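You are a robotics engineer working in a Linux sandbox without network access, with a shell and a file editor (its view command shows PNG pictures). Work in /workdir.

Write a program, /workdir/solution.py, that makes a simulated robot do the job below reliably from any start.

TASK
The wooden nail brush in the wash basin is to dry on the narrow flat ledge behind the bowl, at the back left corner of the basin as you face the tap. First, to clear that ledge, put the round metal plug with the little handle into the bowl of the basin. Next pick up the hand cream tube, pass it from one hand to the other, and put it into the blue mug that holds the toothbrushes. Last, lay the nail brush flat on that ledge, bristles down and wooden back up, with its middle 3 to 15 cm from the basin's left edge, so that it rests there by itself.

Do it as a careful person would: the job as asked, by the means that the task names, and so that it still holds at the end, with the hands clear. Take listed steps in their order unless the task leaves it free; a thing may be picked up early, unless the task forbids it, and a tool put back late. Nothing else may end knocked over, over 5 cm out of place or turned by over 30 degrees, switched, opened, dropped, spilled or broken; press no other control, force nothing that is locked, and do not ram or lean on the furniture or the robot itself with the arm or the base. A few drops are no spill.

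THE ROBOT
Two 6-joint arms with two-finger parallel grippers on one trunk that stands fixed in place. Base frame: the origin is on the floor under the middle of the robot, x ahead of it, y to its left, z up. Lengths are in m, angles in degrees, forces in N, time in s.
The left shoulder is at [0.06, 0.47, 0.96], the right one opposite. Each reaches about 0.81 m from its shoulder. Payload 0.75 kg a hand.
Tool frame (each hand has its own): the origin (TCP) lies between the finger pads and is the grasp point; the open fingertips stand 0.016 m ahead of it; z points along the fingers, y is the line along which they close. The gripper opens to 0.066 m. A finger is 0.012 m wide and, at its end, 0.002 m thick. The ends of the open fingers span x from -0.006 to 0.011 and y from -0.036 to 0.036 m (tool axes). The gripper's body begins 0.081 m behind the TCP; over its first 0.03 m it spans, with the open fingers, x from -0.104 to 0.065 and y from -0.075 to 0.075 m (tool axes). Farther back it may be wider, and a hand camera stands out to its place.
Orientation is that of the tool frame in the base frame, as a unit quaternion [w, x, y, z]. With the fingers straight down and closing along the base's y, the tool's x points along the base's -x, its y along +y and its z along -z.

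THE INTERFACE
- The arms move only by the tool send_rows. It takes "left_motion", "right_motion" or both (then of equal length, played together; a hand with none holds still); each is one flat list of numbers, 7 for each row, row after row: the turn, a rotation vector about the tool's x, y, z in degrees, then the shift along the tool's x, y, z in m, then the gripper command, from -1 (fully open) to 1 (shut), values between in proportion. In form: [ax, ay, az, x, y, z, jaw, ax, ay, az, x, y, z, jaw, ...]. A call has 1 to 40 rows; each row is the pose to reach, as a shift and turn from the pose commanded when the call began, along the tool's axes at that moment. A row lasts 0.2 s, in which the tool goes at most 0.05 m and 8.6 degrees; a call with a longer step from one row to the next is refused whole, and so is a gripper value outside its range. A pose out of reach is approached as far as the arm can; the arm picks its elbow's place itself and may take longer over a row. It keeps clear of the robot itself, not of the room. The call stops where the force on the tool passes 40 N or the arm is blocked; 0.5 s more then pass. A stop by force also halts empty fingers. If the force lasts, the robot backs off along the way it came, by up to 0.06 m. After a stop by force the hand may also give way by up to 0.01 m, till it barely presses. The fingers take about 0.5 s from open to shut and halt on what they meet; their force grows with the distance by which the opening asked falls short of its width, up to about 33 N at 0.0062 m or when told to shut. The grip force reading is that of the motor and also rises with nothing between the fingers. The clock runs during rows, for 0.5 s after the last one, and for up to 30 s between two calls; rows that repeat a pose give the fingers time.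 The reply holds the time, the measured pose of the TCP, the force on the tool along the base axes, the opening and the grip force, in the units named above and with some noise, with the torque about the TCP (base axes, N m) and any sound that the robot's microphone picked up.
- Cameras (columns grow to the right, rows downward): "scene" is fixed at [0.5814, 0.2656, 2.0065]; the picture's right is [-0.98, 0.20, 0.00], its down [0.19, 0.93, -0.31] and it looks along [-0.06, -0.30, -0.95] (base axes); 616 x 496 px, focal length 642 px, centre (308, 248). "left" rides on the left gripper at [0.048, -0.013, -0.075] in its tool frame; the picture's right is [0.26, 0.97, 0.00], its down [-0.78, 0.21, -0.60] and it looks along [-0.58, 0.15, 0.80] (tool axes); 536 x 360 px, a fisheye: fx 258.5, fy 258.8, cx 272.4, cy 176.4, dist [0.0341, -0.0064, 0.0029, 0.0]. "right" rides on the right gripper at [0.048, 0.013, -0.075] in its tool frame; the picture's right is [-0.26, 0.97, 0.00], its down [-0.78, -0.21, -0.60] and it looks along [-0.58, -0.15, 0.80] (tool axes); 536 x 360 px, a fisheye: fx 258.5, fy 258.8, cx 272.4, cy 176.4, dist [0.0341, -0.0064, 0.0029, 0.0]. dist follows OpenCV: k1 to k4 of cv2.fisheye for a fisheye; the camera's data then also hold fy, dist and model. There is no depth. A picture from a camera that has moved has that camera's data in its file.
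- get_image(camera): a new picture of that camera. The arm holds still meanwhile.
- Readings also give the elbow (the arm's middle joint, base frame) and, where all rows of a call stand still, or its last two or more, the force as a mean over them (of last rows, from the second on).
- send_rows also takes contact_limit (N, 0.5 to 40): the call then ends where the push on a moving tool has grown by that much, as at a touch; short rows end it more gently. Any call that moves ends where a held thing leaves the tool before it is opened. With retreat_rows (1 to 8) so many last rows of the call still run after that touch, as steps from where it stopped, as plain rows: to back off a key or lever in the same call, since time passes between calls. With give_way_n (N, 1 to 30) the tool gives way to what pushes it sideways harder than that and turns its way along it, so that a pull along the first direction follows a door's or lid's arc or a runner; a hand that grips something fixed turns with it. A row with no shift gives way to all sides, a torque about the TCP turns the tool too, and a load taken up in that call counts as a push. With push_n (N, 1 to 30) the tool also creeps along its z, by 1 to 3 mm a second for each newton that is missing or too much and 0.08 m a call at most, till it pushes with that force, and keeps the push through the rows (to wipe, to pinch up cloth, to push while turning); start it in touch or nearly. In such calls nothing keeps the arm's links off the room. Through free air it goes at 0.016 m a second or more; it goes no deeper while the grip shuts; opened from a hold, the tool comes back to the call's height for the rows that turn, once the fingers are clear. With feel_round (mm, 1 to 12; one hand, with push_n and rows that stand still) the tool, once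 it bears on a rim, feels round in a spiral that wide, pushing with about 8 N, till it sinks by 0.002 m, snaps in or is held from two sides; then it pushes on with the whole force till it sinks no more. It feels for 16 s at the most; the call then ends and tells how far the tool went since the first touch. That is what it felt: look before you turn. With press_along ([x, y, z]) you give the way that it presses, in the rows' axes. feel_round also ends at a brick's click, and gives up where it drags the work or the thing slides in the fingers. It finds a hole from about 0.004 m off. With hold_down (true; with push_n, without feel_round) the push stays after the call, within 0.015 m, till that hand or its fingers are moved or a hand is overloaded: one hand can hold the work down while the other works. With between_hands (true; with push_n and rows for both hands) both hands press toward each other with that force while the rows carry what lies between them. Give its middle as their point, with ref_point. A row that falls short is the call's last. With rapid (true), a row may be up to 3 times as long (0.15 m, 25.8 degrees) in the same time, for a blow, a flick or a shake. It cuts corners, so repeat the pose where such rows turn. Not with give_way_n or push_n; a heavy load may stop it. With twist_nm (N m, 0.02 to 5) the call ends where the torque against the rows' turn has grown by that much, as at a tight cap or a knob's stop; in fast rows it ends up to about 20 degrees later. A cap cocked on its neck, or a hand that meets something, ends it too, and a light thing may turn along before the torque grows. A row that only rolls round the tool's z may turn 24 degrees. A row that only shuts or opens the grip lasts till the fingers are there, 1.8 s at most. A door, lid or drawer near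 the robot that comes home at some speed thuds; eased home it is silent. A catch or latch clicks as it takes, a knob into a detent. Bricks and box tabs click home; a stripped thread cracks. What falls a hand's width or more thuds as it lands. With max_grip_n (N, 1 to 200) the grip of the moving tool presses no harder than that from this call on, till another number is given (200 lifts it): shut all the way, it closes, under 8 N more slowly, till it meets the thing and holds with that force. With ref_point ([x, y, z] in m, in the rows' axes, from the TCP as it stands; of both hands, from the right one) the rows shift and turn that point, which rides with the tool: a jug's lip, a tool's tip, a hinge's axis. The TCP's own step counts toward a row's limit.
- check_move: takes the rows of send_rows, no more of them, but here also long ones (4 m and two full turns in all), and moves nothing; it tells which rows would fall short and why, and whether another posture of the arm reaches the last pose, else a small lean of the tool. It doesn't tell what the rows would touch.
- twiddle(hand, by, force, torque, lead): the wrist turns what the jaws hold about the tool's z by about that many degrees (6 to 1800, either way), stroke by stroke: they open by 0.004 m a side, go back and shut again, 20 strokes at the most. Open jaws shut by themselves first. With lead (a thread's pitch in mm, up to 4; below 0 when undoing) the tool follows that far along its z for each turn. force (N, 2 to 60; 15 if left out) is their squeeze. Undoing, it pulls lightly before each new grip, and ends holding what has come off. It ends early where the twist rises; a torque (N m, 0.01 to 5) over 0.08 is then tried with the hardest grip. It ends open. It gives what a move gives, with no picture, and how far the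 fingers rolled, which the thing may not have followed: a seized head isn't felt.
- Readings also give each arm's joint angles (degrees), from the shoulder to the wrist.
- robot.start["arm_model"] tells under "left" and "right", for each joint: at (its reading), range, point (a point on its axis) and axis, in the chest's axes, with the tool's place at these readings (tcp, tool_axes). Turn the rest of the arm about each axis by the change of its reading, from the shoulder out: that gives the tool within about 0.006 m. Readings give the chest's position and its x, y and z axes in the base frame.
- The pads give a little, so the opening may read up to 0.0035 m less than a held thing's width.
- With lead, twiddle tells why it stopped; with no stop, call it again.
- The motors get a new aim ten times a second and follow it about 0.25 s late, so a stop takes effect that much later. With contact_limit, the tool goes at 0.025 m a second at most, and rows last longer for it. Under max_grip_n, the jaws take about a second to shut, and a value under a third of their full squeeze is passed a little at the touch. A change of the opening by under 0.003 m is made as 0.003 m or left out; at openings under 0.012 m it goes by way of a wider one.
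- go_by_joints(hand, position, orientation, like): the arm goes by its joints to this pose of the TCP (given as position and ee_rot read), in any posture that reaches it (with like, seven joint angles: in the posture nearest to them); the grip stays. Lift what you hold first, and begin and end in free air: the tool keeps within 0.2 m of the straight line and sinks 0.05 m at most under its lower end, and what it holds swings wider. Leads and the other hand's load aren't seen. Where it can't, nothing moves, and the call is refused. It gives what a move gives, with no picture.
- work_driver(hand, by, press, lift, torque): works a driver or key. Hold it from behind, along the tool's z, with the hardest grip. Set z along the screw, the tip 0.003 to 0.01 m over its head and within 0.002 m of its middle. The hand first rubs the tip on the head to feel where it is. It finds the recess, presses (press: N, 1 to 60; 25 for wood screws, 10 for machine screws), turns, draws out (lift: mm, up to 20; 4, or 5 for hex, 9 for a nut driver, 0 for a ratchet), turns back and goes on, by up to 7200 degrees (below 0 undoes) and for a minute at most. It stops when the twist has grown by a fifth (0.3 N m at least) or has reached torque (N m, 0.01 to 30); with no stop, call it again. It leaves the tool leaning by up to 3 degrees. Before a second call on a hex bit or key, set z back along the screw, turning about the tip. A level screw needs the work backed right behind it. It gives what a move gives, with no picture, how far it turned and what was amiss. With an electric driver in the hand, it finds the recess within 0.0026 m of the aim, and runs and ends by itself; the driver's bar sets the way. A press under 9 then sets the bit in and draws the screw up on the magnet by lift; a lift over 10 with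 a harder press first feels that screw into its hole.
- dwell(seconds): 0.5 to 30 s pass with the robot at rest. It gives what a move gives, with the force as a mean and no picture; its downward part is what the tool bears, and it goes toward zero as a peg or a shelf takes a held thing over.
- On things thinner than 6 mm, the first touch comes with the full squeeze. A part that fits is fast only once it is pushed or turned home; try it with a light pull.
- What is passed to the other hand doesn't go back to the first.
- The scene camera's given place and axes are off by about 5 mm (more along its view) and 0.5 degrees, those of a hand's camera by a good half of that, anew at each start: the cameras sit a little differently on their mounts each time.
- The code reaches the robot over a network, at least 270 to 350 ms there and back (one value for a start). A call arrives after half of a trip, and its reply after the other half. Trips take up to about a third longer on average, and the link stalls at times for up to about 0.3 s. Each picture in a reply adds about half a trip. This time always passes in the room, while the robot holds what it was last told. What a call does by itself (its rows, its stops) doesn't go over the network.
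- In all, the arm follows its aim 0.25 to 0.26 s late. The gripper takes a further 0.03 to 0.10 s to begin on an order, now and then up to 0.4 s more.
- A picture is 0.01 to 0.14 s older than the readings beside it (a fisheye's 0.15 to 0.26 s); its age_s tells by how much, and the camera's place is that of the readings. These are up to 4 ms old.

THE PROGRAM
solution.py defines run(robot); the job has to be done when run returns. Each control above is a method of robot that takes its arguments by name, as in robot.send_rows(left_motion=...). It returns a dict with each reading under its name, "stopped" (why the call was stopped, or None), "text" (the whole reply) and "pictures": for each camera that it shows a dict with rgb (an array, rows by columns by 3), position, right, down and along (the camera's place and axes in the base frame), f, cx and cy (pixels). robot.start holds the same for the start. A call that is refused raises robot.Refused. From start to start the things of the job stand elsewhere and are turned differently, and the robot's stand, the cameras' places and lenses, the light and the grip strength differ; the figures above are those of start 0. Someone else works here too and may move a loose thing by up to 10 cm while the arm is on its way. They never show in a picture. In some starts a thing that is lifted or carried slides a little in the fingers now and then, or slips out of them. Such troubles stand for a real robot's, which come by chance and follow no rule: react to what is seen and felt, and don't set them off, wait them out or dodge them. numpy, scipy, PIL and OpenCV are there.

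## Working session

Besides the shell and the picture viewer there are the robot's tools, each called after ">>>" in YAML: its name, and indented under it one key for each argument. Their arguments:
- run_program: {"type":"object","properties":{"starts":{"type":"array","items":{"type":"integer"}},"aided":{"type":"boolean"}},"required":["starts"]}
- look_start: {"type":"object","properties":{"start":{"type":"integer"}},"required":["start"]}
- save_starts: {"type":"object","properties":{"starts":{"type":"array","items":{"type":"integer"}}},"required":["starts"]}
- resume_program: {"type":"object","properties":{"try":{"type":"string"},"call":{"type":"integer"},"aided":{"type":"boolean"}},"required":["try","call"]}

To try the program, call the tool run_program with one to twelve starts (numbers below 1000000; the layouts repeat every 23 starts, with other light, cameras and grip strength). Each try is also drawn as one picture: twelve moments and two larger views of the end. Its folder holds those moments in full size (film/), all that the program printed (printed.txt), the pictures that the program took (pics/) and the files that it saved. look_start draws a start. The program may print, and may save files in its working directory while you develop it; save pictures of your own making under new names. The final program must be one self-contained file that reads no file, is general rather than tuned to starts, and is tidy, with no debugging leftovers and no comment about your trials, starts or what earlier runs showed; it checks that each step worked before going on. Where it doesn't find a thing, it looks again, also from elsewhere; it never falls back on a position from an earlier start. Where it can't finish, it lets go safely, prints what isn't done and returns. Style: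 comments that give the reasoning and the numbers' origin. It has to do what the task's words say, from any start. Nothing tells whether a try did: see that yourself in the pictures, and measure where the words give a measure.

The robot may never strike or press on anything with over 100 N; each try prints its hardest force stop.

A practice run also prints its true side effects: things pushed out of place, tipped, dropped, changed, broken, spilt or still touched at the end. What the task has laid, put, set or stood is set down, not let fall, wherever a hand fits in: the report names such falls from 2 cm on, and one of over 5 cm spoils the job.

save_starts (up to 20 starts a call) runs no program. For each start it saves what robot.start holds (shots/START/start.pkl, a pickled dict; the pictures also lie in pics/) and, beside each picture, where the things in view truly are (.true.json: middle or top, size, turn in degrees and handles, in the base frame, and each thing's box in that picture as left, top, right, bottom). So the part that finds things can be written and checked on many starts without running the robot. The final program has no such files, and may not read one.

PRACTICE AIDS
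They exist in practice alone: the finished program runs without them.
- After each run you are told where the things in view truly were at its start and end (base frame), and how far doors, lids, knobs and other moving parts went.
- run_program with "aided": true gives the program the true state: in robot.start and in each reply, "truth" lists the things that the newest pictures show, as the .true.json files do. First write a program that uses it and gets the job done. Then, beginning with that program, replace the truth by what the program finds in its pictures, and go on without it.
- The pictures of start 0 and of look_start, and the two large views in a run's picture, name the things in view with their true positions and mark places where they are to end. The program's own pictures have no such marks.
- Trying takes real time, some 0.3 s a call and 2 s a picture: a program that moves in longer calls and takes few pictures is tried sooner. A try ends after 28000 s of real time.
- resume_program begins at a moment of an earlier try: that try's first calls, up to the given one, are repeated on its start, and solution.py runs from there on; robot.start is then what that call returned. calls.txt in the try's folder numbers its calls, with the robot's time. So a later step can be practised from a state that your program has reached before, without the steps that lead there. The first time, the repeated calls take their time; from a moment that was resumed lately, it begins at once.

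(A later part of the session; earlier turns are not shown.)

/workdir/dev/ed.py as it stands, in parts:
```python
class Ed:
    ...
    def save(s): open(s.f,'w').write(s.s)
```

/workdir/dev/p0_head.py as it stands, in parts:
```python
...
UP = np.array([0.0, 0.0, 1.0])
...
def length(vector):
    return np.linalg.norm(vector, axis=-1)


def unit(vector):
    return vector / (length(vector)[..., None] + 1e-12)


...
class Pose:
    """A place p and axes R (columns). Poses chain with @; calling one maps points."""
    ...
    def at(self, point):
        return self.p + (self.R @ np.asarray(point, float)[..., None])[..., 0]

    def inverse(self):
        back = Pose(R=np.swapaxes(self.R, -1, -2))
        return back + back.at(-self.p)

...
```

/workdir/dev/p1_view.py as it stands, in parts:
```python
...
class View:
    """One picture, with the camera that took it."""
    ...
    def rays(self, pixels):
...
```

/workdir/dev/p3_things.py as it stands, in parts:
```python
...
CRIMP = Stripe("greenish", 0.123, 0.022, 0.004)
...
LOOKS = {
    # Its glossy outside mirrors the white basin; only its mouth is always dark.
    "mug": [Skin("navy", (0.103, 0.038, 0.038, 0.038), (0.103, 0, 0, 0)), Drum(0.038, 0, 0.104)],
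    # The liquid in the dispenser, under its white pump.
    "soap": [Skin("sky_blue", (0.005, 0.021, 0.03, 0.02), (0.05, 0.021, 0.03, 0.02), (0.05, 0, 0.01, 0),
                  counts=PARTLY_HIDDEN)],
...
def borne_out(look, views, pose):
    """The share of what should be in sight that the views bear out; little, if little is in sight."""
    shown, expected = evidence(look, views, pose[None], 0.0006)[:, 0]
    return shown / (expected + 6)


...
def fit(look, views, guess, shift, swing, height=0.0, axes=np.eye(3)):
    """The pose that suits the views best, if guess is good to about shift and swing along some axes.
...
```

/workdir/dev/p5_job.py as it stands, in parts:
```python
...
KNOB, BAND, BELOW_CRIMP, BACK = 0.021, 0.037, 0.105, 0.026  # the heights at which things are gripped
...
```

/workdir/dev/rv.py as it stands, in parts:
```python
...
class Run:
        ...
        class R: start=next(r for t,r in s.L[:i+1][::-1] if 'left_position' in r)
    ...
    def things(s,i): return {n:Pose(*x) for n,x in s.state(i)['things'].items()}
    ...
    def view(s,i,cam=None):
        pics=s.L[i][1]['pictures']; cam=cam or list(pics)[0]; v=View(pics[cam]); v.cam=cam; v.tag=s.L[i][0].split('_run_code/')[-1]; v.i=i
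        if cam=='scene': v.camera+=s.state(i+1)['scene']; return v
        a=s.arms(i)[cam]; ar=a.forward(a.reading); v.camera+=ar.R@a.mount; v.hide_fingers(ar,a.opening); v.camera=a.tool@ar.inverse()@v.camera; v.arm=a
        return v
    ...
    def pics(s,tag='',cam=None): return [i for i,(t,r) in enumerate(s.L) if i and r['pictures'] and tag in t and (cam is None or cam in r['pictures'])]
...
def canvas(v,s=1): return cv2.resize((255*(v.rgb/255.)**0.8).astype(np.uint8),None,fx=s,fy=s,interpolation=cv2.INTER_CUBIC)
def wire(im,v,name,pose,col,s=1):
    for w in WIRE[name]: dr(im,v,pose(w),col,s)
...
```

View /tmp/a.png

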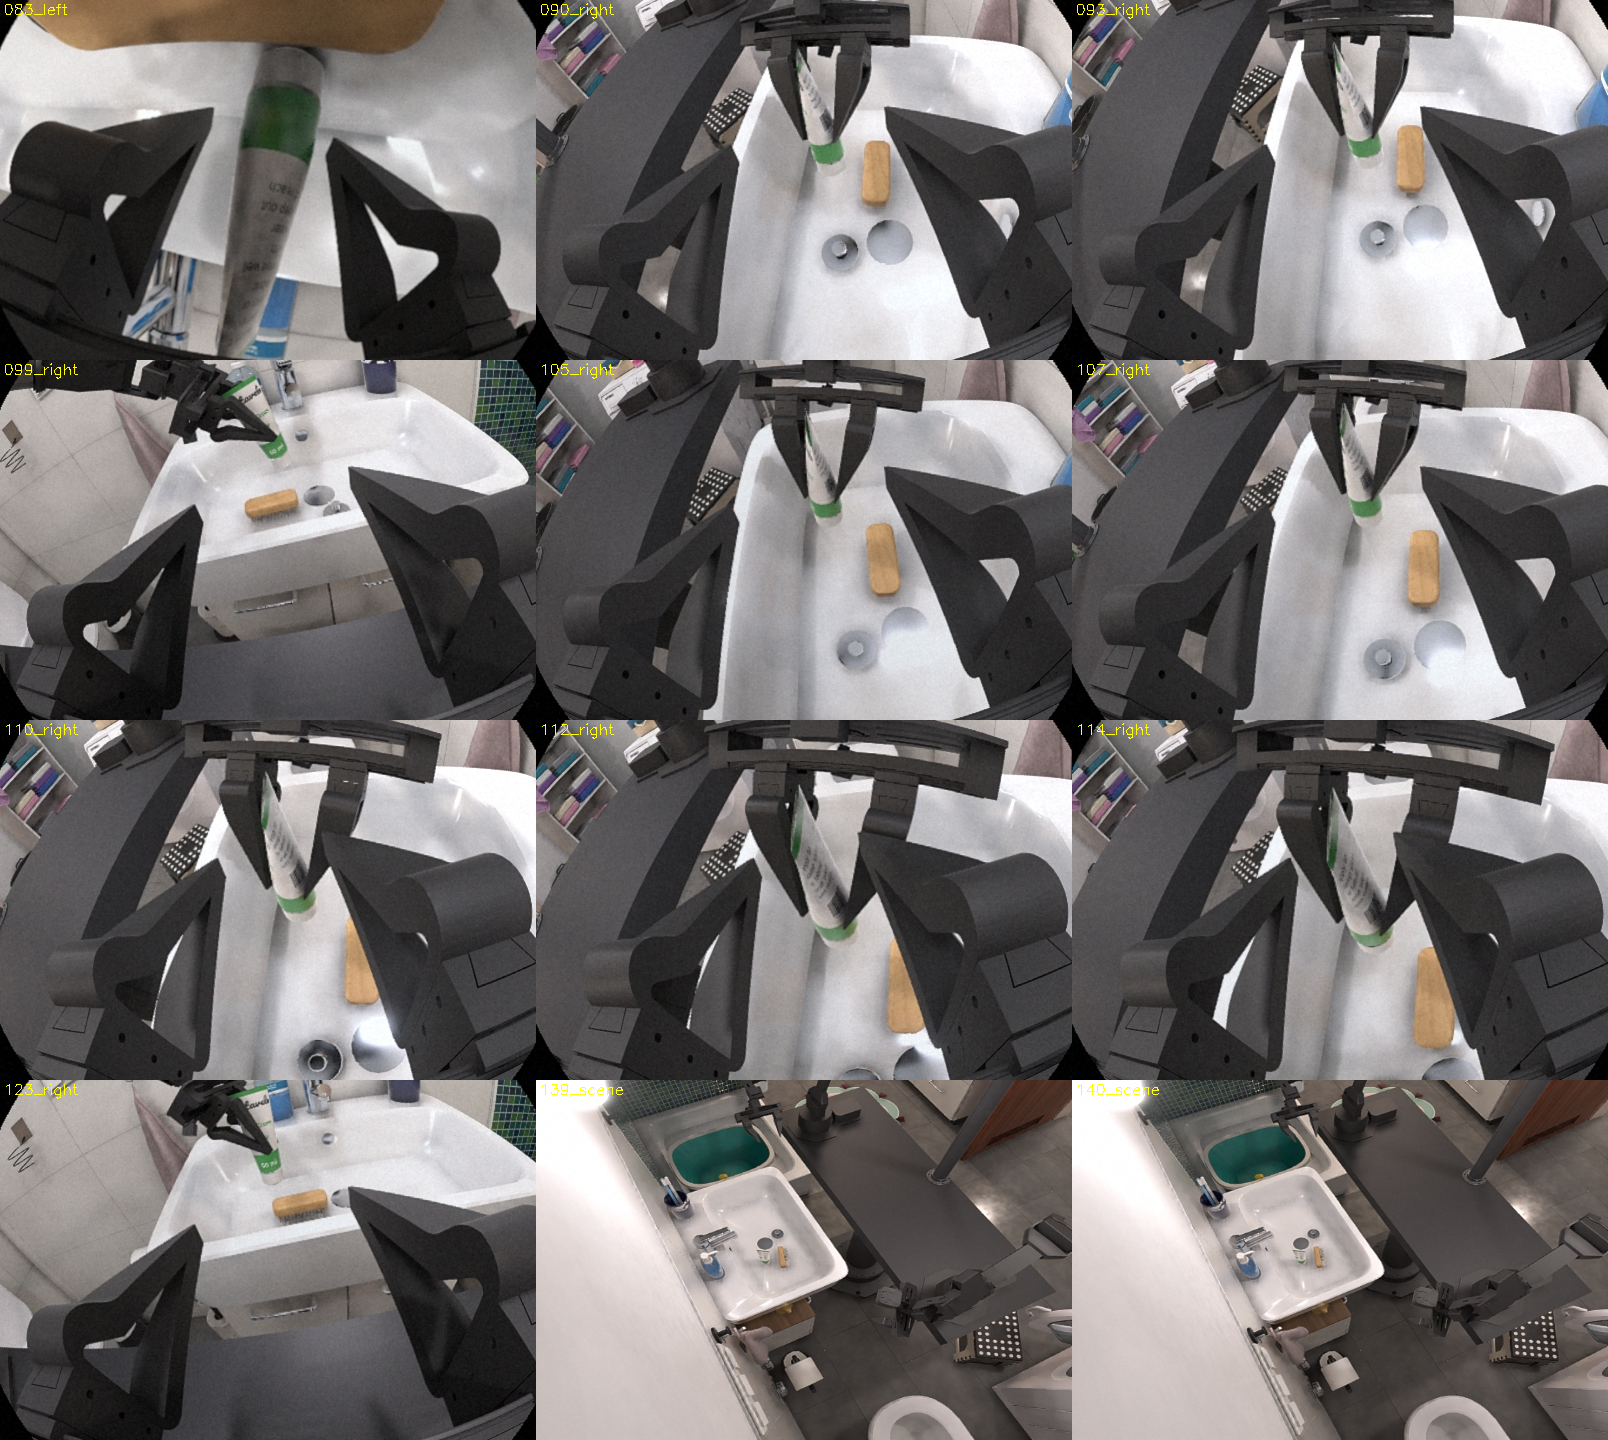

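```bash
cd /workdir/dev; cat p3_things.py
```

```text
# ---------------------------------------------------------------- what things look like
# A look is a list of parts. For each of many poses, a part tells how much of it a picture bears
# out and how much of it should be in sight, both in units of about four pixels of outline.


def ring(z, half_x, half_y, rounding, count):
    """Evenly spaced points round a level rectangle with rounded corners, the first being the last."""
    angles = np.radians(np.linspace(0, 90, 9) + np.arange(0, 360, 90)[:, None])
    corners = np.array([[1, 1], [-1, 1], [-1, -1], [1, -1]]) * [half_x - rounding, half_y - rounding]
    arcs = corners[:, None] + rounding * np.stack([np.cos(angles), np.sin(angles)], -1)
    points = np.vstack([[half_x, 0], *arcs, [half_x, 0]])
    way = np.r_[0, np.cumsum(length(np.diff(points, axis=0)))]
    x, y = (np.interp(np.linspace(0, way[-1], count + 1), way, column) for column in points.T)
    return np.c_[x, y, np.full(count + 1, z)]


def edge_evidence(view, poses, lines, shown, pixel, blur):
    """How well the picture's edges run along those strokes of some lines that are shown."""
    lines = [view.project(line) for line in lines]
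    first, last = np.hstack([line[:, :-1] for line in lines]), np.hstack([line[:, 1:] for line in lines])
    middle, (right, down) = (first + last) / 2, np.moveaxis(unit(last - first), -1, 0)
    grain = view.read("grain", middle, blur) * np.hypot(1, blur / 1.2)  # blurring flattens a thin edge
    agreement = grain[..., 0] * (right ** 2 - down ** 2) + grain[..., 1] * 2 * right * down
    # A pose must gain nothing merely by being nearer, and so longer in the picture.
    size = length(last - first) * shown / 4 * (view.pixel_size(poses.p) / pixel)[:, None]
    return (size * np.minimum(agreement, 1.3)).sum(-1), (size * view.read("open_view", middle)).sum(-1)


class Contour:
    """An edge that is always in sight."""

    def __init__(self, points):
        self.points = points

    def evidence(self, view, poses, pixel, blur):
        return edge_evidence(view, poses, [poses(self.points)], 1, pixel, blur)


class Drum:
    """The edges of a cylinder round the thing's axis: its two rims and its two flanks."""

    def __init__(self, radius, low, high):
        self.radius, self.low, self.high = radius, low, high
        self.rims = [ring(z, radius, radius, radius, 28) for z in (low, high)]
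        self.flank = np.linspace([radius, 0, low], [radius, 0, high], 2 + int(4 * (high - low) / radius))

    def evidence(self, view, poses, pixel, blur):
        eye = poses.inverse().at(view.camera.p)
        # Of the farther rim only the near side shows, and only if it lies some pixels from the other.
        apart = np.clip((self.high - self.low) / pixel * length(unit(eye)[:, :2]) / 2 - 1, 0, 1)
        near_side = apart[:, None] * (eye[:, :2] @ self.rims[0][1:, :2].T > self.radius ** 2)
        shown = [np.where(whole, 1, near_side) for whole in (eye[:, 2:] < self.low, eye[:, 2:] > self.high)]
        lines = [poses(rim) for rim in self.rims]
        grazing = np.degrees(np.arccos(np.minimum(self.radius / length(eye[:, :2]), 1)))
        for side in (-1, 1):
            lines.append((poses @ Pose(R=about_z(heading_of(eye) + side * grazing)))(self.flank))
            shown.append(np.ones((len(eye), len(self.flank) - 1)))
        return edge_evidence(view, poses, lines, np.hstack(shown), pixel, blur)


class Stripe:
    """A narrow coloured stripe across the thing's axis, which ends where the thing does."""

    def __init__(self, colour, z, half_length, width):
        self.colour, self.z, self.width = colour, z, width
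        along = np.linspace(-1.3, 1.3, 40)
        self.points = np.c_[along * half_length, 0 * along, 0 * along + z]
        self.weights = np.where(np.abs(along) < 1, 1, -1) * 2 * half_length / 30

    def evidence(self, view, poses, pixel, blur):
        blur = np.hypot(blur, self.width / pixel / 4)  # so that its middle stands out
        pixels = view.project(poses(self.points))
        votes = view.read(self.colour, pixels, blur) * np.hypot(1, 2 * blur * pixel / self.width)
        size = self.weights / pixel / 2
        return votes @ size, view.read("open_view", pixels) @ np.maximum(size, 0)


class Skin:
    """A surface of one colour, through sections (z, half x, half y, rounding) from the foot up.

    counts tells what a pixel counts that has the colour, and one that lacks it."""

    def __init__(self, colour, *sections, counts=(1, -1)):
        self.colour, self.sections, self.counts = colour, np.array(sections, float), counts

    @cache
    def bits(self, millimetres):
        """The middles of bits of the surface of about that size, and their areas as outward vectors."""
        spacing = millimetres / 1000
        count = 4 * int(1 + self.sections[:, 1:3].sum(1).max() / spacing)
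        way = np.r_[0, np.cumsum(np.ceil(length(np.diff(self.sections[:, [0, 2]], axis=0)) / spacing))]
        rings = np.array([ring(*(np.interp(step, way, column) for column in self.sections.T), count)
                          for step in np.arange(way[-1] + 1)])
        a, b, c, d = rings[:-1, :-1], rings[:-1, 1:], rings[1:, 1:], rings[1:, :-1]
        return (a + b + c + d).reshape(-1, 3) / 4, np.cross(c - a, d - b).reshape(-1, 3) / 2

    def evidence(self, view, poses, pixel, blur):
        points, areas = self.bits(max(round(2500 * blur * pixel), 4 if self.counts == WITHOUT else 2))
        eye = poses.inverse().at(view.camera.p)
        facing = np.maximum(eye @ areas.T - (points * areas).sum(-1), 0)
        distance = np.sqrt(np.square(eye).sum(-1)[:, None] - 2 * eye @ points.T + np.square(points).sum(-1))
        # The pixels that each bit covers, over the breadth of the whole in pixels.
        size = facing / distance ** 3 * view.focal[0] ** 2 * pixel / np.sqrt(length(areas).sum() / 4)
        pixels = view.project(poses(points))
        votes = view.read(self.colour, pixels, blur) @ self.counts
        return (size * votes).sum(-1), (size * view.read("open_view", pixels)).sum(-1) * max(self.counts[0], 0)


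WITHOUT, PARTLY_HIDDEN = (-1, 0), (1, -0.3)

CRIMP = Stripe("greenish", 0.123, 0.022, 0.004)
BAND_SECTIONS = (0.021, 0.0155, 0.0155, 0.0155), (0.043, 0.017, 0.0145, 0.0145)
GREEN_BAND = Skin("green", *BAND_SECTIONS)
LOOKS = {
    # Its glossy outside mirrors the white basin; only its mouth is always dark.
    "mug": [Skin("navy", (0.103, 0.038, 0.038, 0.038), (0.103, 0, 0, 0)), Drum(0.038, 0, 0.104)],
    # The liquid in the dispenser, under its white pump.
    "soap": [Skin("sky_blue", (0.005, 0.021, 0.03, 0.02), (0.05, 0.021, 0.03, 0.02), (0.05, 0, 0.01, 0),
                  counts=PARTLY_HIDDEN)],
    # Chrome has no colour of its own, so the plug shows by the edges of its disc and its knob.
    "plug": [Drum(0.0237, 0, 0.0045), Drum(0.008, 0.018, 0.0235)],
    # White, standing on its cap, with a green band above the cap and a green crimp.
    "tube": [GREEN_BAND,
             Skin("green", (0.047, 0.017, 0.014, 0.014), (0.115, 0.021, 0.002, 0.002), counts=WITHOUT),
             Drum(0.0145, 0, 0.018), CRIMP],
    # The smooth wooden back, and the pale bristles under it. Seen end on, they let the wood show through.
    "brush": [Skin("wood", (0.014, 0.0455, 0.016, 0.009), (0.018, 0.0475, 0.018, 0.011),
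                   (0.030, 0.0475, 0.018, 0.011), (0.034, 0.044, 0.015, 0.008), (0.034, 0.03, 0, 0)),
              Skin("speckled", (0.034, 0.036, 0.008, 0.005), (0.034, 0.03, 0, 0), counts=WITHOUT),
              Skin("wood", (0, 0.04, 0.012, 0.005), (0.009, 0.04, 0.012, 0.005), counts=WITHOUT),
              Skin("speckled", (0.003, 0.03, 0, 0), (0.003, 0.039, 0.012, 0.005), (0.01, 0.039, 0.012, 0.005),
                   counts=(0.5, -1))]}
BASIN_LOOK = [Contour(ring(-0.003, *BASIN_HALF, BASIN_CORNER, 240))]  # its edge is rounded off
# The hand that holds the tube by its crimp looks down along it, and so sees the glossy band pale.
PALE_BAND = Skin("pale_green", *BAND_SECTIONS, counts=(2, -1))
TUBE_SLICES = np.array([ring(*section, 12) for section in (
    (0, 0.0145, 0.0145, 0.0145), *BAND_SECTIONS, (0.075, 0.02, 0.011, 0.011), (0.125, 0.022, 0.001, 0.001))])

ROUND = ("plug", "mug", "soap")  # their turn about the upright does not matter
# The height of a thing's mark, the middle of what shows it best.
MARKS = {"plug": 0.0045, "tube": 0.032, "brush": 0.024, "mug": 0.103, "soap": 0.03}
# The share of a look that is borne out lies above this for the thing, and below for anything else.
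CONVINCING = {"plug": 0.42, "tube": 0.35, "brush": 0.45, "mug": 0.25, "soap": 0.15}


def fallen(name, height, tilt):
    return Pose(height * UP, about_x(tilt)) @ Pose(-MARKS[name] * UP)


# How a thing can lie, upright first: its pose over the point of the surface beneath its mark.
RESTS = {"plug": [Pose(), fallen("plug", 0.0185, 129)],  # on the edges of its disc and its knob
         "tube": [Pose(), fallen("tube", 0.0145, 98)],  # on its shoulder and its crimp
         "brush": [Pose(), fallen("brush", 0.018, 82), fallen("brush", 0.01, 180)],  # on its side or its back
         "mug": [Pose()], "soap": [Pose()]}


def evidence(look, views, poses, detail):
    """The evidence of all parts in all views, blurred to a size of detail."""
    total = np.zeros((2, len(poses.p)))
    for view in views:
        pixel = view.pixel_size(poses.p.mean(0))
        for part in look:
            # The measures are good to half a millimetre, so finer pixels tell no more.
            for row, amount in zip(total, part.evidence(view, poses, pixel, max(detail / pixel, 0.5))):
                row += amount * min(pixel / 0.0005, 1)
    return total


def borne_out(look, views, pose):
    """The share of what should be in sight that the views bear out; little, if little is in sight."""
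    shown, expected = evidence(look, views, pose[None], 0.0006)[:, 0]
    return shown / (expected + 6)


def in_sight(look, view, pose):
    return evidence(look, [view], pose[None], 0.0006)[1, 0]


def fit(look, views, guess, shift, swing, height=0.0, axes=np.eye(3)):
    """The pose that suits the views best, if guess is good to about shift and swing along some axes.

    The swing is about the point of the thing's axis at that height."""
    def poses(rows):
        place = guess.at(height * UP) + (rows[:, :3] * shift) @ axes.T
        return Pose(place, turn((rows[:, 3:] * swing) @ axes.T) @ guess.R) @ Pose(-height * UP)

    best = np.zeros(6)
    for detail, width, rounds in ((0.002, 1, 8), (0.0006, 0.3, 10)):
        best = search(lambda rows: evidence(look, views, poses(rows), detail)[0] - np.square(rows).sum(-1) / 2,
                      best, [width] * 6, rounds)[0]
    return poses(best[None])[0]


def lies_upright(thing):
    return angle_between(thing.z, UP) < 20


def refit(name, view, guess):
    """The pose of a thing that lies near guess, and how well the view bears it out."""
    upright = lies_upright(guess)
    lean = 1.5 if upright else 3  # what has fallen over may lie against the bowl's side
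    spin = 0 if upright and name in ROUND else 15
    # The mug shows only from above, where its height would trade against its place.
    rise = 0 if name == "mug" else 0.004
    thing = fit(LOOKS[name], [view], guess, (0.008, 0.008, rise), (lean, lean, spin), MARKS[name])
    return thing, borne_out(LOOKS[name], [view], thing)


def locate(name, view, spots, decoys):
    """Search a view for a thing that lies on one of the spots, in line with no decoy; None if it does not show."""
    look = LOOKS[name]
    best, best_share = None, CONVINCING[name]
    for rest in RESTS[name]:
        upright = lies_upright(rest)
        pixels = view.project(spots + rest.at(MARKS[name] * UP))[None]
        promise = view.read("open_view", pixels)[0]
        if view.fisheye is not None:
            promise *= length(spots - view.camera.p) < 0.6  # farther off, a thing is too few pixels
        if isinstance(look[0], Skin):
            promise *= view.read(look[0].colour, pixels, 1.5)[0, :, 0]
            promise[np.argsort(-promise)[250:]] = 0
        near = spots[promise > 0.2]
        if not len(near):
            continue
        headings = range(0, 360, 15) if not upright else [0] if name in ROUND else range(0, 180, 15)
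        rough = [Pose(near, about_z(heading)) @ rest for heading in headings]
        values = np.array([evidence(look, [view], poses, 0.003)[0] for poses in rough])
        for _ in range(4):
            row, column = np.unravel_index(np.argmax(values), values.shape)
            values[:, length(near - near[column]) < 0.015] = -np.inf
            guess = rough[row][column]
            thing, share = refit(name, view, guess)
            if angle_between(thing.z, guess.z) > 22 or abs(thing.p[2] - guess.p[2]) > 0.025:
                continue  # it could not rest like that
            share -= 0 if upright else 0.1  # upright is the likelier
            sight = unit(thing.at(MARKS[name] * UP) - view.camera.p)
            if name == "plug":  # seen edge on, a disc would pass for any straight edge
                share *= min(abs(thing.z @ sight) / 0.45, 1)
            if share > best_share and all(length(np.cross(sight, place - view.camera.p)) > 0.024 for place in decoys):
                best, best_share = thing, share
    return best


def locate_basin(view):
    """Search the scene camera's view for a basin that stands before the robot; None if it does not show."""
    x, y = grid(np.arange(0.42, 0.61, 0.005), np.arange(-0.25, 0.3, 0.005))
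    rough = [Pose(np.c_[x, y, 0 * x + RIM_HEIGHT], about_z(yaw)) for yaw in (-4, -2, 0, 2, 4)]
    values = np.array([evidence(BASIN_LOOK, [view], poses, 0.004)[0] for poses in rough])
    row, column = np.unravel_index(np.argmax(values), values.shape)
    basin = fit(BASIN_LOOK, [view], rough[row][column], (0.01, 0.01, 0), (0, 0, 1.5))
    return basin if borne_out(BASIN_LOOK, [view], basin) > 0.45 else None
```

```bash
cd /workdir/dev; cat p1_view.py
```

```text
# ---------------------------------------------------------------- pictures

# Sections through a finger: tool z, lowest and highest x, inner and outer face from the pad's plane.
FINGER_SECTIONS = np.array([[0.019, -0.001, 0.007, 0, 0.002], [-0.002, -0.005, 0.013, 0.001, 0.010],
                            [-0.025, -0.015, 0.013, 0.005, 0.027], [-0.038, -0.022, 0.021, 0.006, 0.042],
                            [-0.052, -0.023, 0.022, 0.007, 0.034], [-0.075, -0.022, 0.004, 0.011, 0.040]])

# The outline of the two open fingertips as the left camera sees them (tool frame; the right
# camera sees the mirror image): along the top edge, across the tip, back along the pad.
TIP_OUTLINES = np.array([
    [[0.0118, -0.0468, -0.0037], [0.0068, -0.0348, 0.0219], [-0.0020, -0.0338, 0.0180], [-0.0046, -0.0338, -0.0180]],
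    [[0.0118, 0.0452, -0.0016], [0.0079, 0.0342, 0.0190], [-0.0002, 0.0322, 0.0151], [-0.0065, 0.0322, -0.0138]]])


class View:
    """One picture, with the camera that took it."""

    def __init__(self, picture):
        self.picture = picture
        self.rgb = np.ascontiguousarray(picture["rgb"])
        axes = np.column_stack([picture["right"], picture["down"], picture["along"]])
        self.camera = Pose(picture["position"], Rotation.from_matrix(axes).as_matrix())
        self.focal = np.array([picture["f"], picture.get("fy", picture["f"])])
        self.centre = np.array([picture["cx"], picture["cy"]])
        self.fisheye = np.array(picture["dist"]) if picture.get("model") == "fisheye" else None
        self.open_view = np.ones(self.rgb.shape[:2], np.float32)
        self.blurred = {}

    def bend(self, angle):
        square = angle * angle
        k = self.fisheye.tolist()
        return angle * (1 + square * (k[0] + square * (k[1] + square * (k[2] + square * k[3]))))

    def project(self, points):
        x, y, z = np.moveaxis((points - self.camera.p) @ self.camera.R, -1, 0).astype(np.float32)
        if self.fisheye is None:
            scale = 1 / np.maximum(z, 1e-3)
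        else:
            radius = np.hypot(x, y) + 1e-9
            scale = self.bend(np.arctan2(radius, z)) / radius
        return np.stack([x * scale, y * scale], -1) * self.focal + self.centre

    def rays(self, pixels):
        flat = (np.asarray(pixels, float) - self.centre) / self.focal
        if self.fisheye is not None:
            angle = bent = length(flat)[..., None] + 1e-9
            for _ in range(8):
                angle = angle * bent / self.bend(angle)
            flat = flat * np.tan(np.minimum(angle, 1.5)) / bent
        return unit(np.concatenate([flat, np.ones_like(flat[..., :1])], -1)) @ self.camera.R.T

    def pixel_size(self, point):
        return length(point - self.camera.p) / self.focal[0]

    def read(self, name, pixels, blur=0.0):
        """The values of a layer at pixels (cases, points, 2); 0 outside the picture."""
        blur = round(float(blur), 1)
        if (name, blur) not in self.blurred:
            layer = getattr(self, name).astype(np.float32)
            self.blurred[name, blur] = cv2.GaussianBlur(layer, (0, 0), blur) if blur else layer
        return cv2.remap(self.blurred[name, blur], pixels.astype(np.float32), None, cv2.INTER_LINEAR)

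    @cached_property
    def light(self):
        """Log brightness, so that a contrast is the same number in any light."""
        return np.log(self.rgb.mean(2, dtype=np.float32) + 12)

    @cached_property
    def grain(self):
        """The way that edges run, as a vector at twice their angle: about 1 long on any clear edge."""
        # Taking off a wider blur drops the soft edges of shadows.
        down, right = np.gradient(cv2.GaussianBlur(self.light, (0, 0), 0.8) - cv2.GaussianBlur(self.light, (0, 0), 4))
        # Weighed against its neighbourhood, a faint edge counts as much as a strong one; 0.01 is noise.
        scale = 1.5 * cv2.GaussianBlur(down ** 2 + right ** 2, (0, 0), 2) + 0.01 ** 2
        return np.dstack([down ** 2 - right ** 2, -2 * down * right]) * (self.open_view / scale)[..., None]

    @cached_property
    def tints(self):
        """Log red, green and blue, less those of the picture's white (the basin and the tiles)."""
        logs = np.log(self.rgb.astype(np.float32) + 12)
        white = (self.light > np.percentile(self.light, 60)) & (self.rgb.max(2) < 250)
        return np.moveaxis(logs - np.median(logs[white], 0), -1, 0)

    def verdict(self, share):
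        """How far each pixel speaks for a colour and how far against it, from its share of it.

        Dark pixels tell little against it: they may be a finger that is in the way."""
        vote = np.clip((share - 0.45) / 0.3, -1, 1)
        lit = np.clip((self.tints.mean(0) + 1.25) / 0.4, 0.12, 1) * self.open_view
        return np.dstack([np.maximum(vote, 0), np.maximum(-vote, 0) * lit])

    # The divisors are the things' usual differences between the tints.
    @cached_property
    def green(self):
        red, green, blue = self.tints
        return self.verdict(np.minimum((green - red) / 0.42, (green - blue) / 0.36))

    @cached_property
    def greenness(self):
        red, green, blue = self.tints
        return cv2.GaussianBlur(np.minimum(green - red, green - blue), (0, 0), 0.8)

    @cached_property
    def pale_green(self):
        return self.verdict(self.greenness / 0.13)

    @cached_property
    def greenish(self):
        """Even a trace of green, as from a stripe of a pixel or two."""
        return np.clip((self.greenness - 0.04) / 0.1, 0, 1)

    @cached_property
    def wood(self):
        red, green, blue = self.tints
        return self.verdict(np.minimum((red - green) / 0.2, (green - blue) / 0.28))

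    @cached_property
    def sky_blue(self):
        red, green, blue = self.tints
        return self.verdict(np.min([(green - red) / 0.22, (blue - green) / 0.2, (green + 1.5) / 0.6], 0))

    @cached_property
    def navy(self):
        red, green, blue = self.tints
        return self.verdict(np.minimum((blue - np.maximum(red, green)) / 0.24, -green / 1.5))

    @cached_property
    def speckled(self):
        """Fine contrast that runs every way, as that of bristles does. The picture's median is its noise."""
        contrast = np.sqrt(np.abs(cv2.cornerMinEigenVal(cv2.GaussianBlur(self.light, (0, 0), 0.6), 5)))
        return self.verdict(contrast * self.open_view / (0.025 + 3 * np.median(contrast)))

    def hide(self, slices):
        """Mask out a body, given as slices through it, each by some points round its edge."""
        pixels = self.project(slices).round().astype(np.int32)
        hidden = np.zeros(self.rgb.shape[:2], np.uint8)
        for slab in zip(pixels, pixels[1:]):
            cv2.fillConvexPoly(hidden, cv2.convexHull(np.vstack(slab)), 1)
        self.open_view = self.open_view * (1 - cv2.dilate(hidden, np.ones((7, 7), np.uint8)))

    def hide_fingers(self, tool, opening):
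        """Mask out the hand's own fingers and the black corners of the fisheye."""
        rows, columns = np.indices(self.open_view.shape)
        self.open_view[np.hypot(columns - self.centre[0], rows - self.centre[1]) > 1.07 * self.focal[0]] = 0
        z = np.linspace(*FINGER_SECTIONS[[0, -1], 0], 13)
        low, high, *faces = (np.interp(-z, -FINGER_SECTIONS[:, 0], column) for column in FINGER_SECTIONS.T[1:])
        for side in (-1, 1):
            self.hide(tool(np.stack([np.c_[x, side * (opening / 2 + y), z] for x in (low, high) for y in faces], 1)))

    def past(self, slices):
        """This view with one more body masked out."""
        view = View(self.picture)
        view.camera, view.open_view = self.camera, self.open_view
        view.hide(slices)
        return view

    def mount_shift(self, tool, side):
        """How far a hand camera sits off its given place (tool axes), from the open fingertips.

        Also gives the share of their outline that stood out, from 0 to 1."""
        along = np.linspace(0.08, 0.92, 8)[:, None, None, None]
        outline = TIP_OUTLINES * [1, side, 1]
        points, ahead = (tool((outline[:, :-1] + share * np.diff(outline, axis=1)).reshape(-1, 3))
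                         for share in (along, along + 0.02))
        outward = unit(self.project(ahead) - self.project(points))[:, ::-1] * [1, -1] * side
        outward *= np.tile(np.repeat([1, -1], 3), 8)[:, None]
        shift = np.zeros(3)
        for reach, spread in ((4.0, 0.003), (1.5, 0.001)):
            def contrast(shifts):
                pixels = self.project(points - (shifts @ tool.R.T)[:, None])
                outside, inside = (self.read("light", pixels + step * outward, reach / 2) for step in (reach, -reach))
                return np.tanh((outside - inside) / 0.7).mean(1)

            shift, value = search(contrast, shift, [spread] * 3, rounds=12)
        return shift, value

    def lines(self):
        """The straight edges in view: the normal of the plane through each and the camera, and its
        length in pixels."""
        grey = cv2.GaussianBlur(self.light, (0, 0), 0.9)
        grey = np.clip((grey - np.percentile(grey, 99)) * 170 + 250, 0, 255).astype(np.uint8)
        found = cv2.createLineSegmentDetector(cv2.LSD_REFINE_ADV, 0.8, 0.6, 1.0).detect(grey)[0]
        if found is None:
            return np.zeros((0, 3)), np.zeros(0)
        ends = found.reshape(-1, 2, 2)
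        size = length(ends[:, 1] - ends[:, 0])
        along = ends[:, :1] + np.linspace(0, 1, 7)[None, :, None] * (ends[:, 1:] - ends[:, :1])
        keep = (size > 12) & (self.read("open_view", along).mean(1) > 0.8)
        rays = self.rays(ends[keep])
        return unit(np.cross(rays[:, 0], rays[:, 1])), size[keep]
```

```bash
cd /workdir/dev; python - <<'E'
import cv2,numpy as np
d='/workdir/runs/026_start51/pics/'
fs=['090_right','093_right','105_right','107_right','110_right','112_right','114_right']
ims=[]
for f in fs:
    im=cv2.resize(cv2.imread(d+f+'.png')[0:240,230:350],None,fx=2,fy=2,interpolation=cv2.INTER_CUBIC); cv2.putText(im,f,(3,14),0,0.5,(0,255,255)); ims.append(im)
cv2.imwrite('/tmp/b.png',np.hstack(ims))
E
```

```text
(no output)
```

View /tmp/b.png

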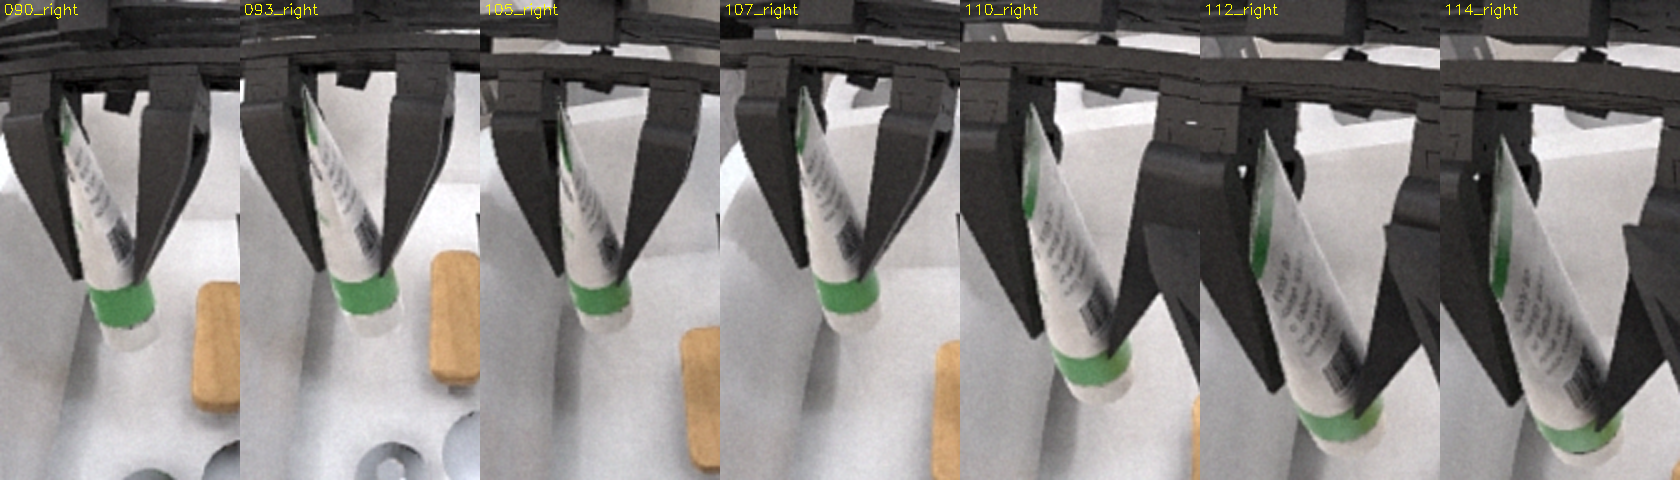

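```bash
cd /workdir/dev; export OMP_NUM_THREADS=1 OPENBLAS_NUM_THREADS=1; cat > t60.py <<'E'
from rv import *
import json
from PIL import Image
d='/workdir/runs/026_start51/pics/'
ims=[]
for f,(u,v),(bu,bv) in [('090_right',(263,58),(291,153)),('093_right',(264,55),(292,148)),('105_right',(272,70),(290,150)),('107_right',(271,58),(293,148)),('110_right',(264,78),(296,182)),('112_right',(260,97),(300,213)),('114_right',(261,105),(300,220))]:
    j=json.load(open(d+f+'.json')); j['rgb']=np.array(Image.open(d+f+'.png').convert('RGB')); V=View(j)
    best=None
    for dist in (0.1,0.12,0.14,0.17,0.2):
        top=V.camera.p+dist*V.rays([u,v]); 
        r=V.rays([bu,bv]); ds=np.linspace(0.1,0.35,100); P=V.camera.p+ds[:,None]*r; k=np.argmin(np.abs(length(P-top)-0.091)+(P[:,2]>top[2]-0.05))
        z=unit(top-P[k]); x=unit(np.cross(z,np.cross(V.camera.p-top,z))); g=Pose(top-0.123*z,np.c_[x,np.cross(z,x),z])
        t=fit(LOOKS['tube'],[V],g,(.01,.01,.01),(8,8,15),0.08); s=borne_out(LOOKS['tube'],[V],t)
        if best is None or s>best[0]: best=s,t
    s,t=best
    c=fit([CRIMP],[V],t,0.004,3,BELOW_CRIMP)
    print(f,round(s,2),'crimp share',round(borne_out([CRIMP],[V],t),2),round(borne_out([CRIMP],[V],c),2),'moved',(t.inverse().at(c.at(.105*UP))-.105*UP)*1000,t.at(.105*UP))
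    im=canvas(V,2); wire(im,V,'tube',c,(255,0,255),2); g=(np.dstack([V.greenish]*3)*255).astype(np.uint8)
    ims.append(np.vstack([im[0:480,460:700],cv2.resize(g,None,fx=2,fy=2)[0:480,460:700]]))
Image.fromarray(np.hstack(ims)).save('/tmp/b.png')
E
python t60.py; ls ../runs/*/log.pkl | wc -l; cat an.py | head -40
```

```text
090_right 0.61 crimp share 0.42 0.51 moved [ 0.303 -0.753 -2.379] [0.399 0.01  0.902]
093_right 0.63 crimp share 0.51 0.52 moved [ 0.051 -0.093 -0.626] [0.391 0.028 0.88 ]
105_right 0.59 crimp share 0.58 0.65 moved [ 0.827 -0.157 -2.457] [0.415 0.069 0.878]
107_right 0.6 crimp share 0.52 0.6 moved [ 0.794 -0.838 -2.644] [0.415 0.065 0.884]
110_right 0.5 crimp share 0.65 0.71 moved [ 0.46  -0.941 -2.221] [0.403 0.091 0.849]
112_right 0.44 crimp share 0.77 0.78 moved [ 0.158 -0.401 -0.807] [0.402 0.084 0.852]
114_right 0.39 crimp share 0.74 0.76 moved [ 0.689 -0.275 -0.645] [0.406 0.1   0.835]
73
"""an.py PREFIX.. : compact account of runs (needs aided truth for errors)"""
from rv import *
from common import tr
NAMES={'plug':'plug','tube':'cream tube','brush':'nail brush','mug':'toothbrush mug','soap':'soap dispenser'}
MID={'plug':.012,'tube':.0625,'brush':.017,'mug':.0525,'soap':.067}
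f3=lambda v:'(%s)'%','.join('%.0f'%x for x in np.array(v)*1000)
def account(run):
    R=Run(run); out=[]; last={}; fmax=0; was={'left':None,'right':None}; lastopen={}; heldc={}; prev={}
    for i,(tag,r) in enumerate(R.L):
        if not i or R.state(i) is None or i==len(R.L)-1: continue
        A=R.arms(i); th=R.things(i+1); T=tr(r) if r.get('truth') else {}
        if r.get('stopped'): out.append(f'{i}:STOP {tag[-30:]} {r["stopped"][:70]}')
        for h,a in A.items():
            if a.load and was[h]==a.load and abs(a.opening-lastopen[h])>.0015 and 'let_go' not in tag: out.append(f'{i}:{h[0]} w{lastopen[h]*1000:.0f}>{a.opening*1000:.0f}')
            if a.load and not was[h]: out.append(f'{i}:{h[0]}+{a.load[0]}{a.opening*1000:.0f}')
            was[h]=a.load; lastopen[h]=a.opening
        for n,full in NAMES.items():
            if full not in T: continue
            c=np.array(T[full]['centre']); hs=[a for a in R.arms(i,i).values() if a.load==n]
            if hs and A[hs[-1].name].load==n:
                a=hs[-1]; l=a.forward(a.reading).inverse().at(c); k=(n,a.name)
                if k in heldc and length(l-heldc[k])>.005: out.append(f'{i}:{n} SLID{f3(l-heldc[k])} {tag.split("/")[1][:9]}')
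                heldc[k]=l; last[n]=None
            else:
                for k in [k for k in heldc if k[0]==n]:
                    del heldc[k]
                    if 'let_go' in tag and 'pass' not in tag: out.append(f'{i}:{n} fell{f3(c-prev[n])} tilt{T[full]["tilt"]}')
                    elif 'pass' not in tag: out.append(f'{i}:{n} LOST at{f3(c)} tilt{T[full]["tilt"]} {tag[-40:]}')
                if last.get(n) is not None and length(c-last[n][0])>.0035 and 'take/grip' not in tag and 'pass_tube' not in tag: out.append(f'{last[n][1]}-{i}:{n} MOVED{f3(c-last[n][0])} tilt{T[full]["tilt"]:.0f} {"/".join(tag.split("/")[-2:])}')
                last[n]=c,i
            prev[n]=c
        if not r['pictures']: continue
        j=i+1
        while j<len(R.L)-1 and R.L[j][1]['pictures']: j+=1
        A=R.arms(i,j); th=R.things(j); nxt=R.L[j][0]
        for n,full in NAMES.items():
            if full not in T: continue
            c=np.array(T[full]['centre']); holder=next((a for a in A.values() if a.load==n),None); held=holder or any(x['load']==n for x in R.state(i)['arms'].values())
            if holder:
                e=(holder.tool@holder.hold).at(MID[n]*UP)-c
```

View /tmp/b.png

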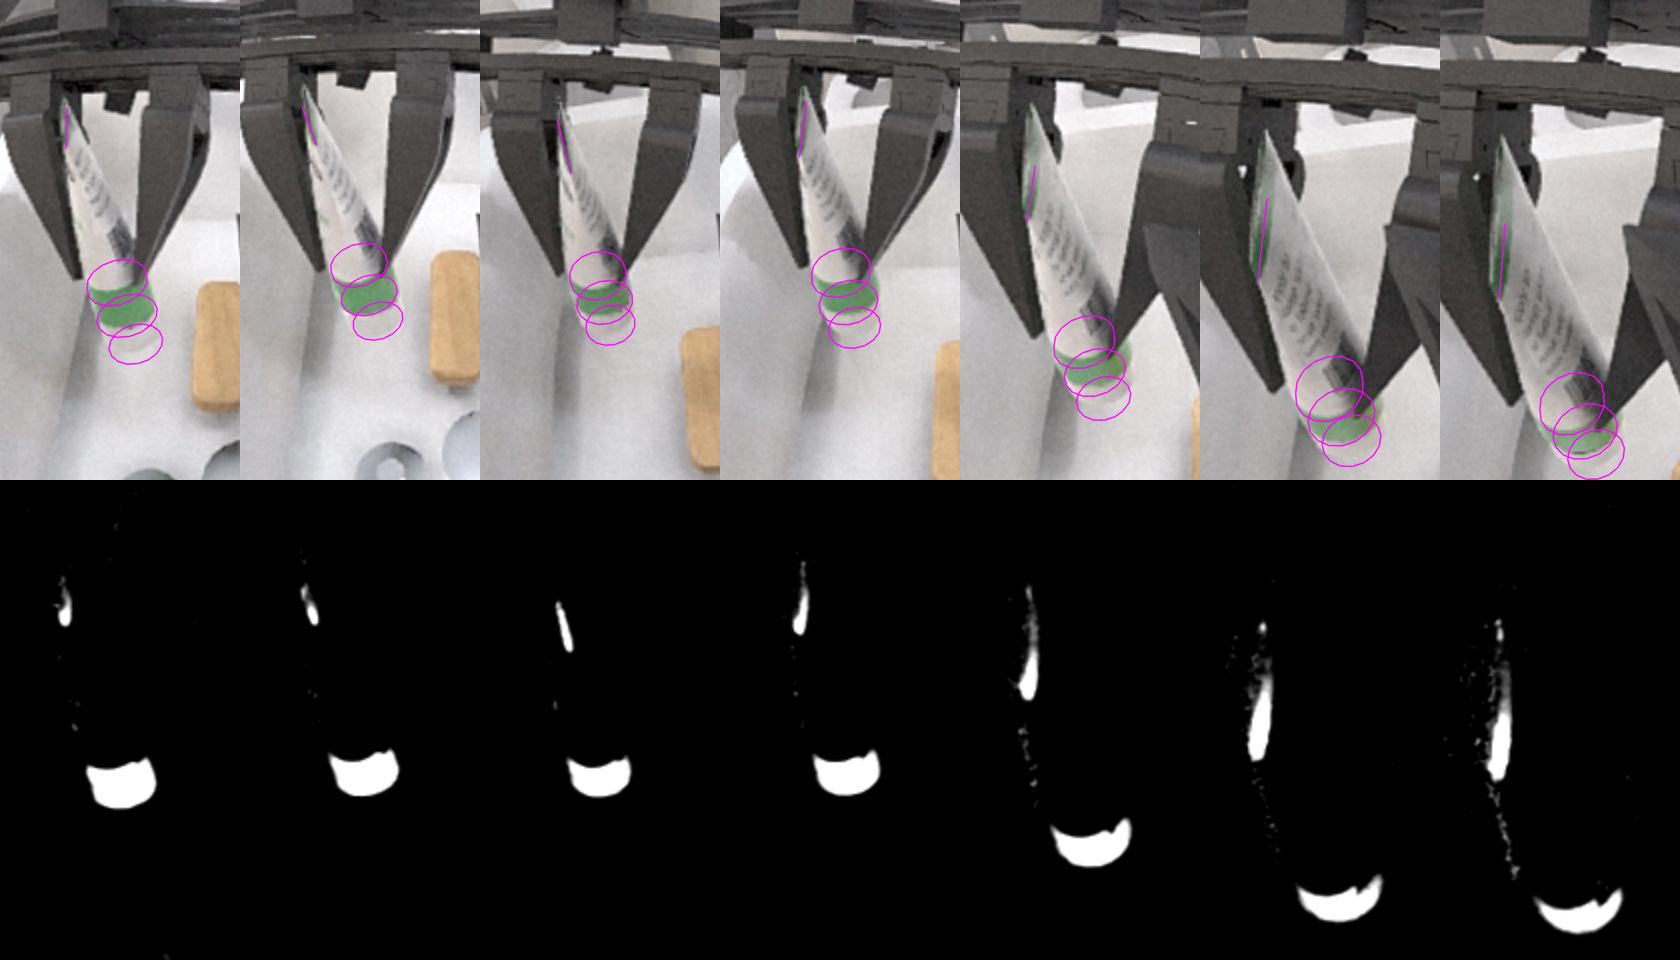

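```bash
cd /workdir/dev; export OMP_NUM_THREADS=1 OPENBLAS_NUM_THREADS=1; cat > t61.py <<'E'
from rv import *
good=[];bad=[]
for f in sorted(glob.glob('/workdir/runs/0[12]*/log.pkl')):
    run=f.split('/')[-2]
    try: R=Run(run); idx=R.pics('watch_crimp')
    except Exception as e: continue
    g=[];b=[]
    for i in idx:
        try:
            v=R.view(i); t=R.things(i+1).get('tube')
        except Exception as e: continue
        if t is None: continue
        g.append(borne_out([CRIMP],[v],t))
        for d in ([0,0.02,0],[0,-0.02,0],[0,0,0.03],[0,0,-0.03]):
            c=fit([CRIMP],[v],t@Pose(d),0.004,3,BELOW_CRIMP)
            if length(c.at(.123*UP)-t.at(.123*UP))>0.012: b.append(borne_out([CRIMP],[v],c))
    if g: print(run,np.round(g,2),'displaced max',np.round(max(b+[0]),2)); good+=g; bad+=b
print(np.percentile(good,[0,2,10,50]),np.percentile(bad,[50,90,98,100]))
E
timeout 550 python t61.py | tail -50
```

```text
016_start1 [0.72 0.79 0.52 0.11] displaced max 0.81
016_start15 [0.69 0.42 0.07 0.01] displaced max 0.83
016_start2 [0.54 0.56 0.53 0.  ] displaced max 0.85
017_start3 [0.79 0.83 0.76 0.72] displaced max 0.83
017_start5 [ 0.55  0.65 -0.01 -0.   -0.   -0.03 -0.  ] displaced max 0.82
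018_start10 [0.67 0.76 0.82 0.83] displaced max 0.8
018_start12 [0.79 0.83 0.88 0.9 ] displaced max 0.83
018_start8 [0.81 0.85 0.9  0.93] displaced max 0.83
018_start9 [0.7  0.8  0.87 0.92 0.92] displaced max 0.83
019_start3 [0.82 0.88 0.91 0.94] displaced max 0.0
019_start6 [0.8  0.86 0.88 0.91] displaced max 0.83
022_start20 [0.6  0.74 0.78 0.89] displaced max 0.81
028_start46 [0.8  0.88 0.87 0.92] displaced max 0.83
028_start51 [0.43 0.59 0.72 0.7  0.73 0.71] displaced max 0.72
028_start53 [0.8  0.79 0.83 0.88 0.87 0.86] displaced max 0.87
[-0.031 -0.009  0.053  0.79 ] [0.    0.794 0.832 0.866]
```

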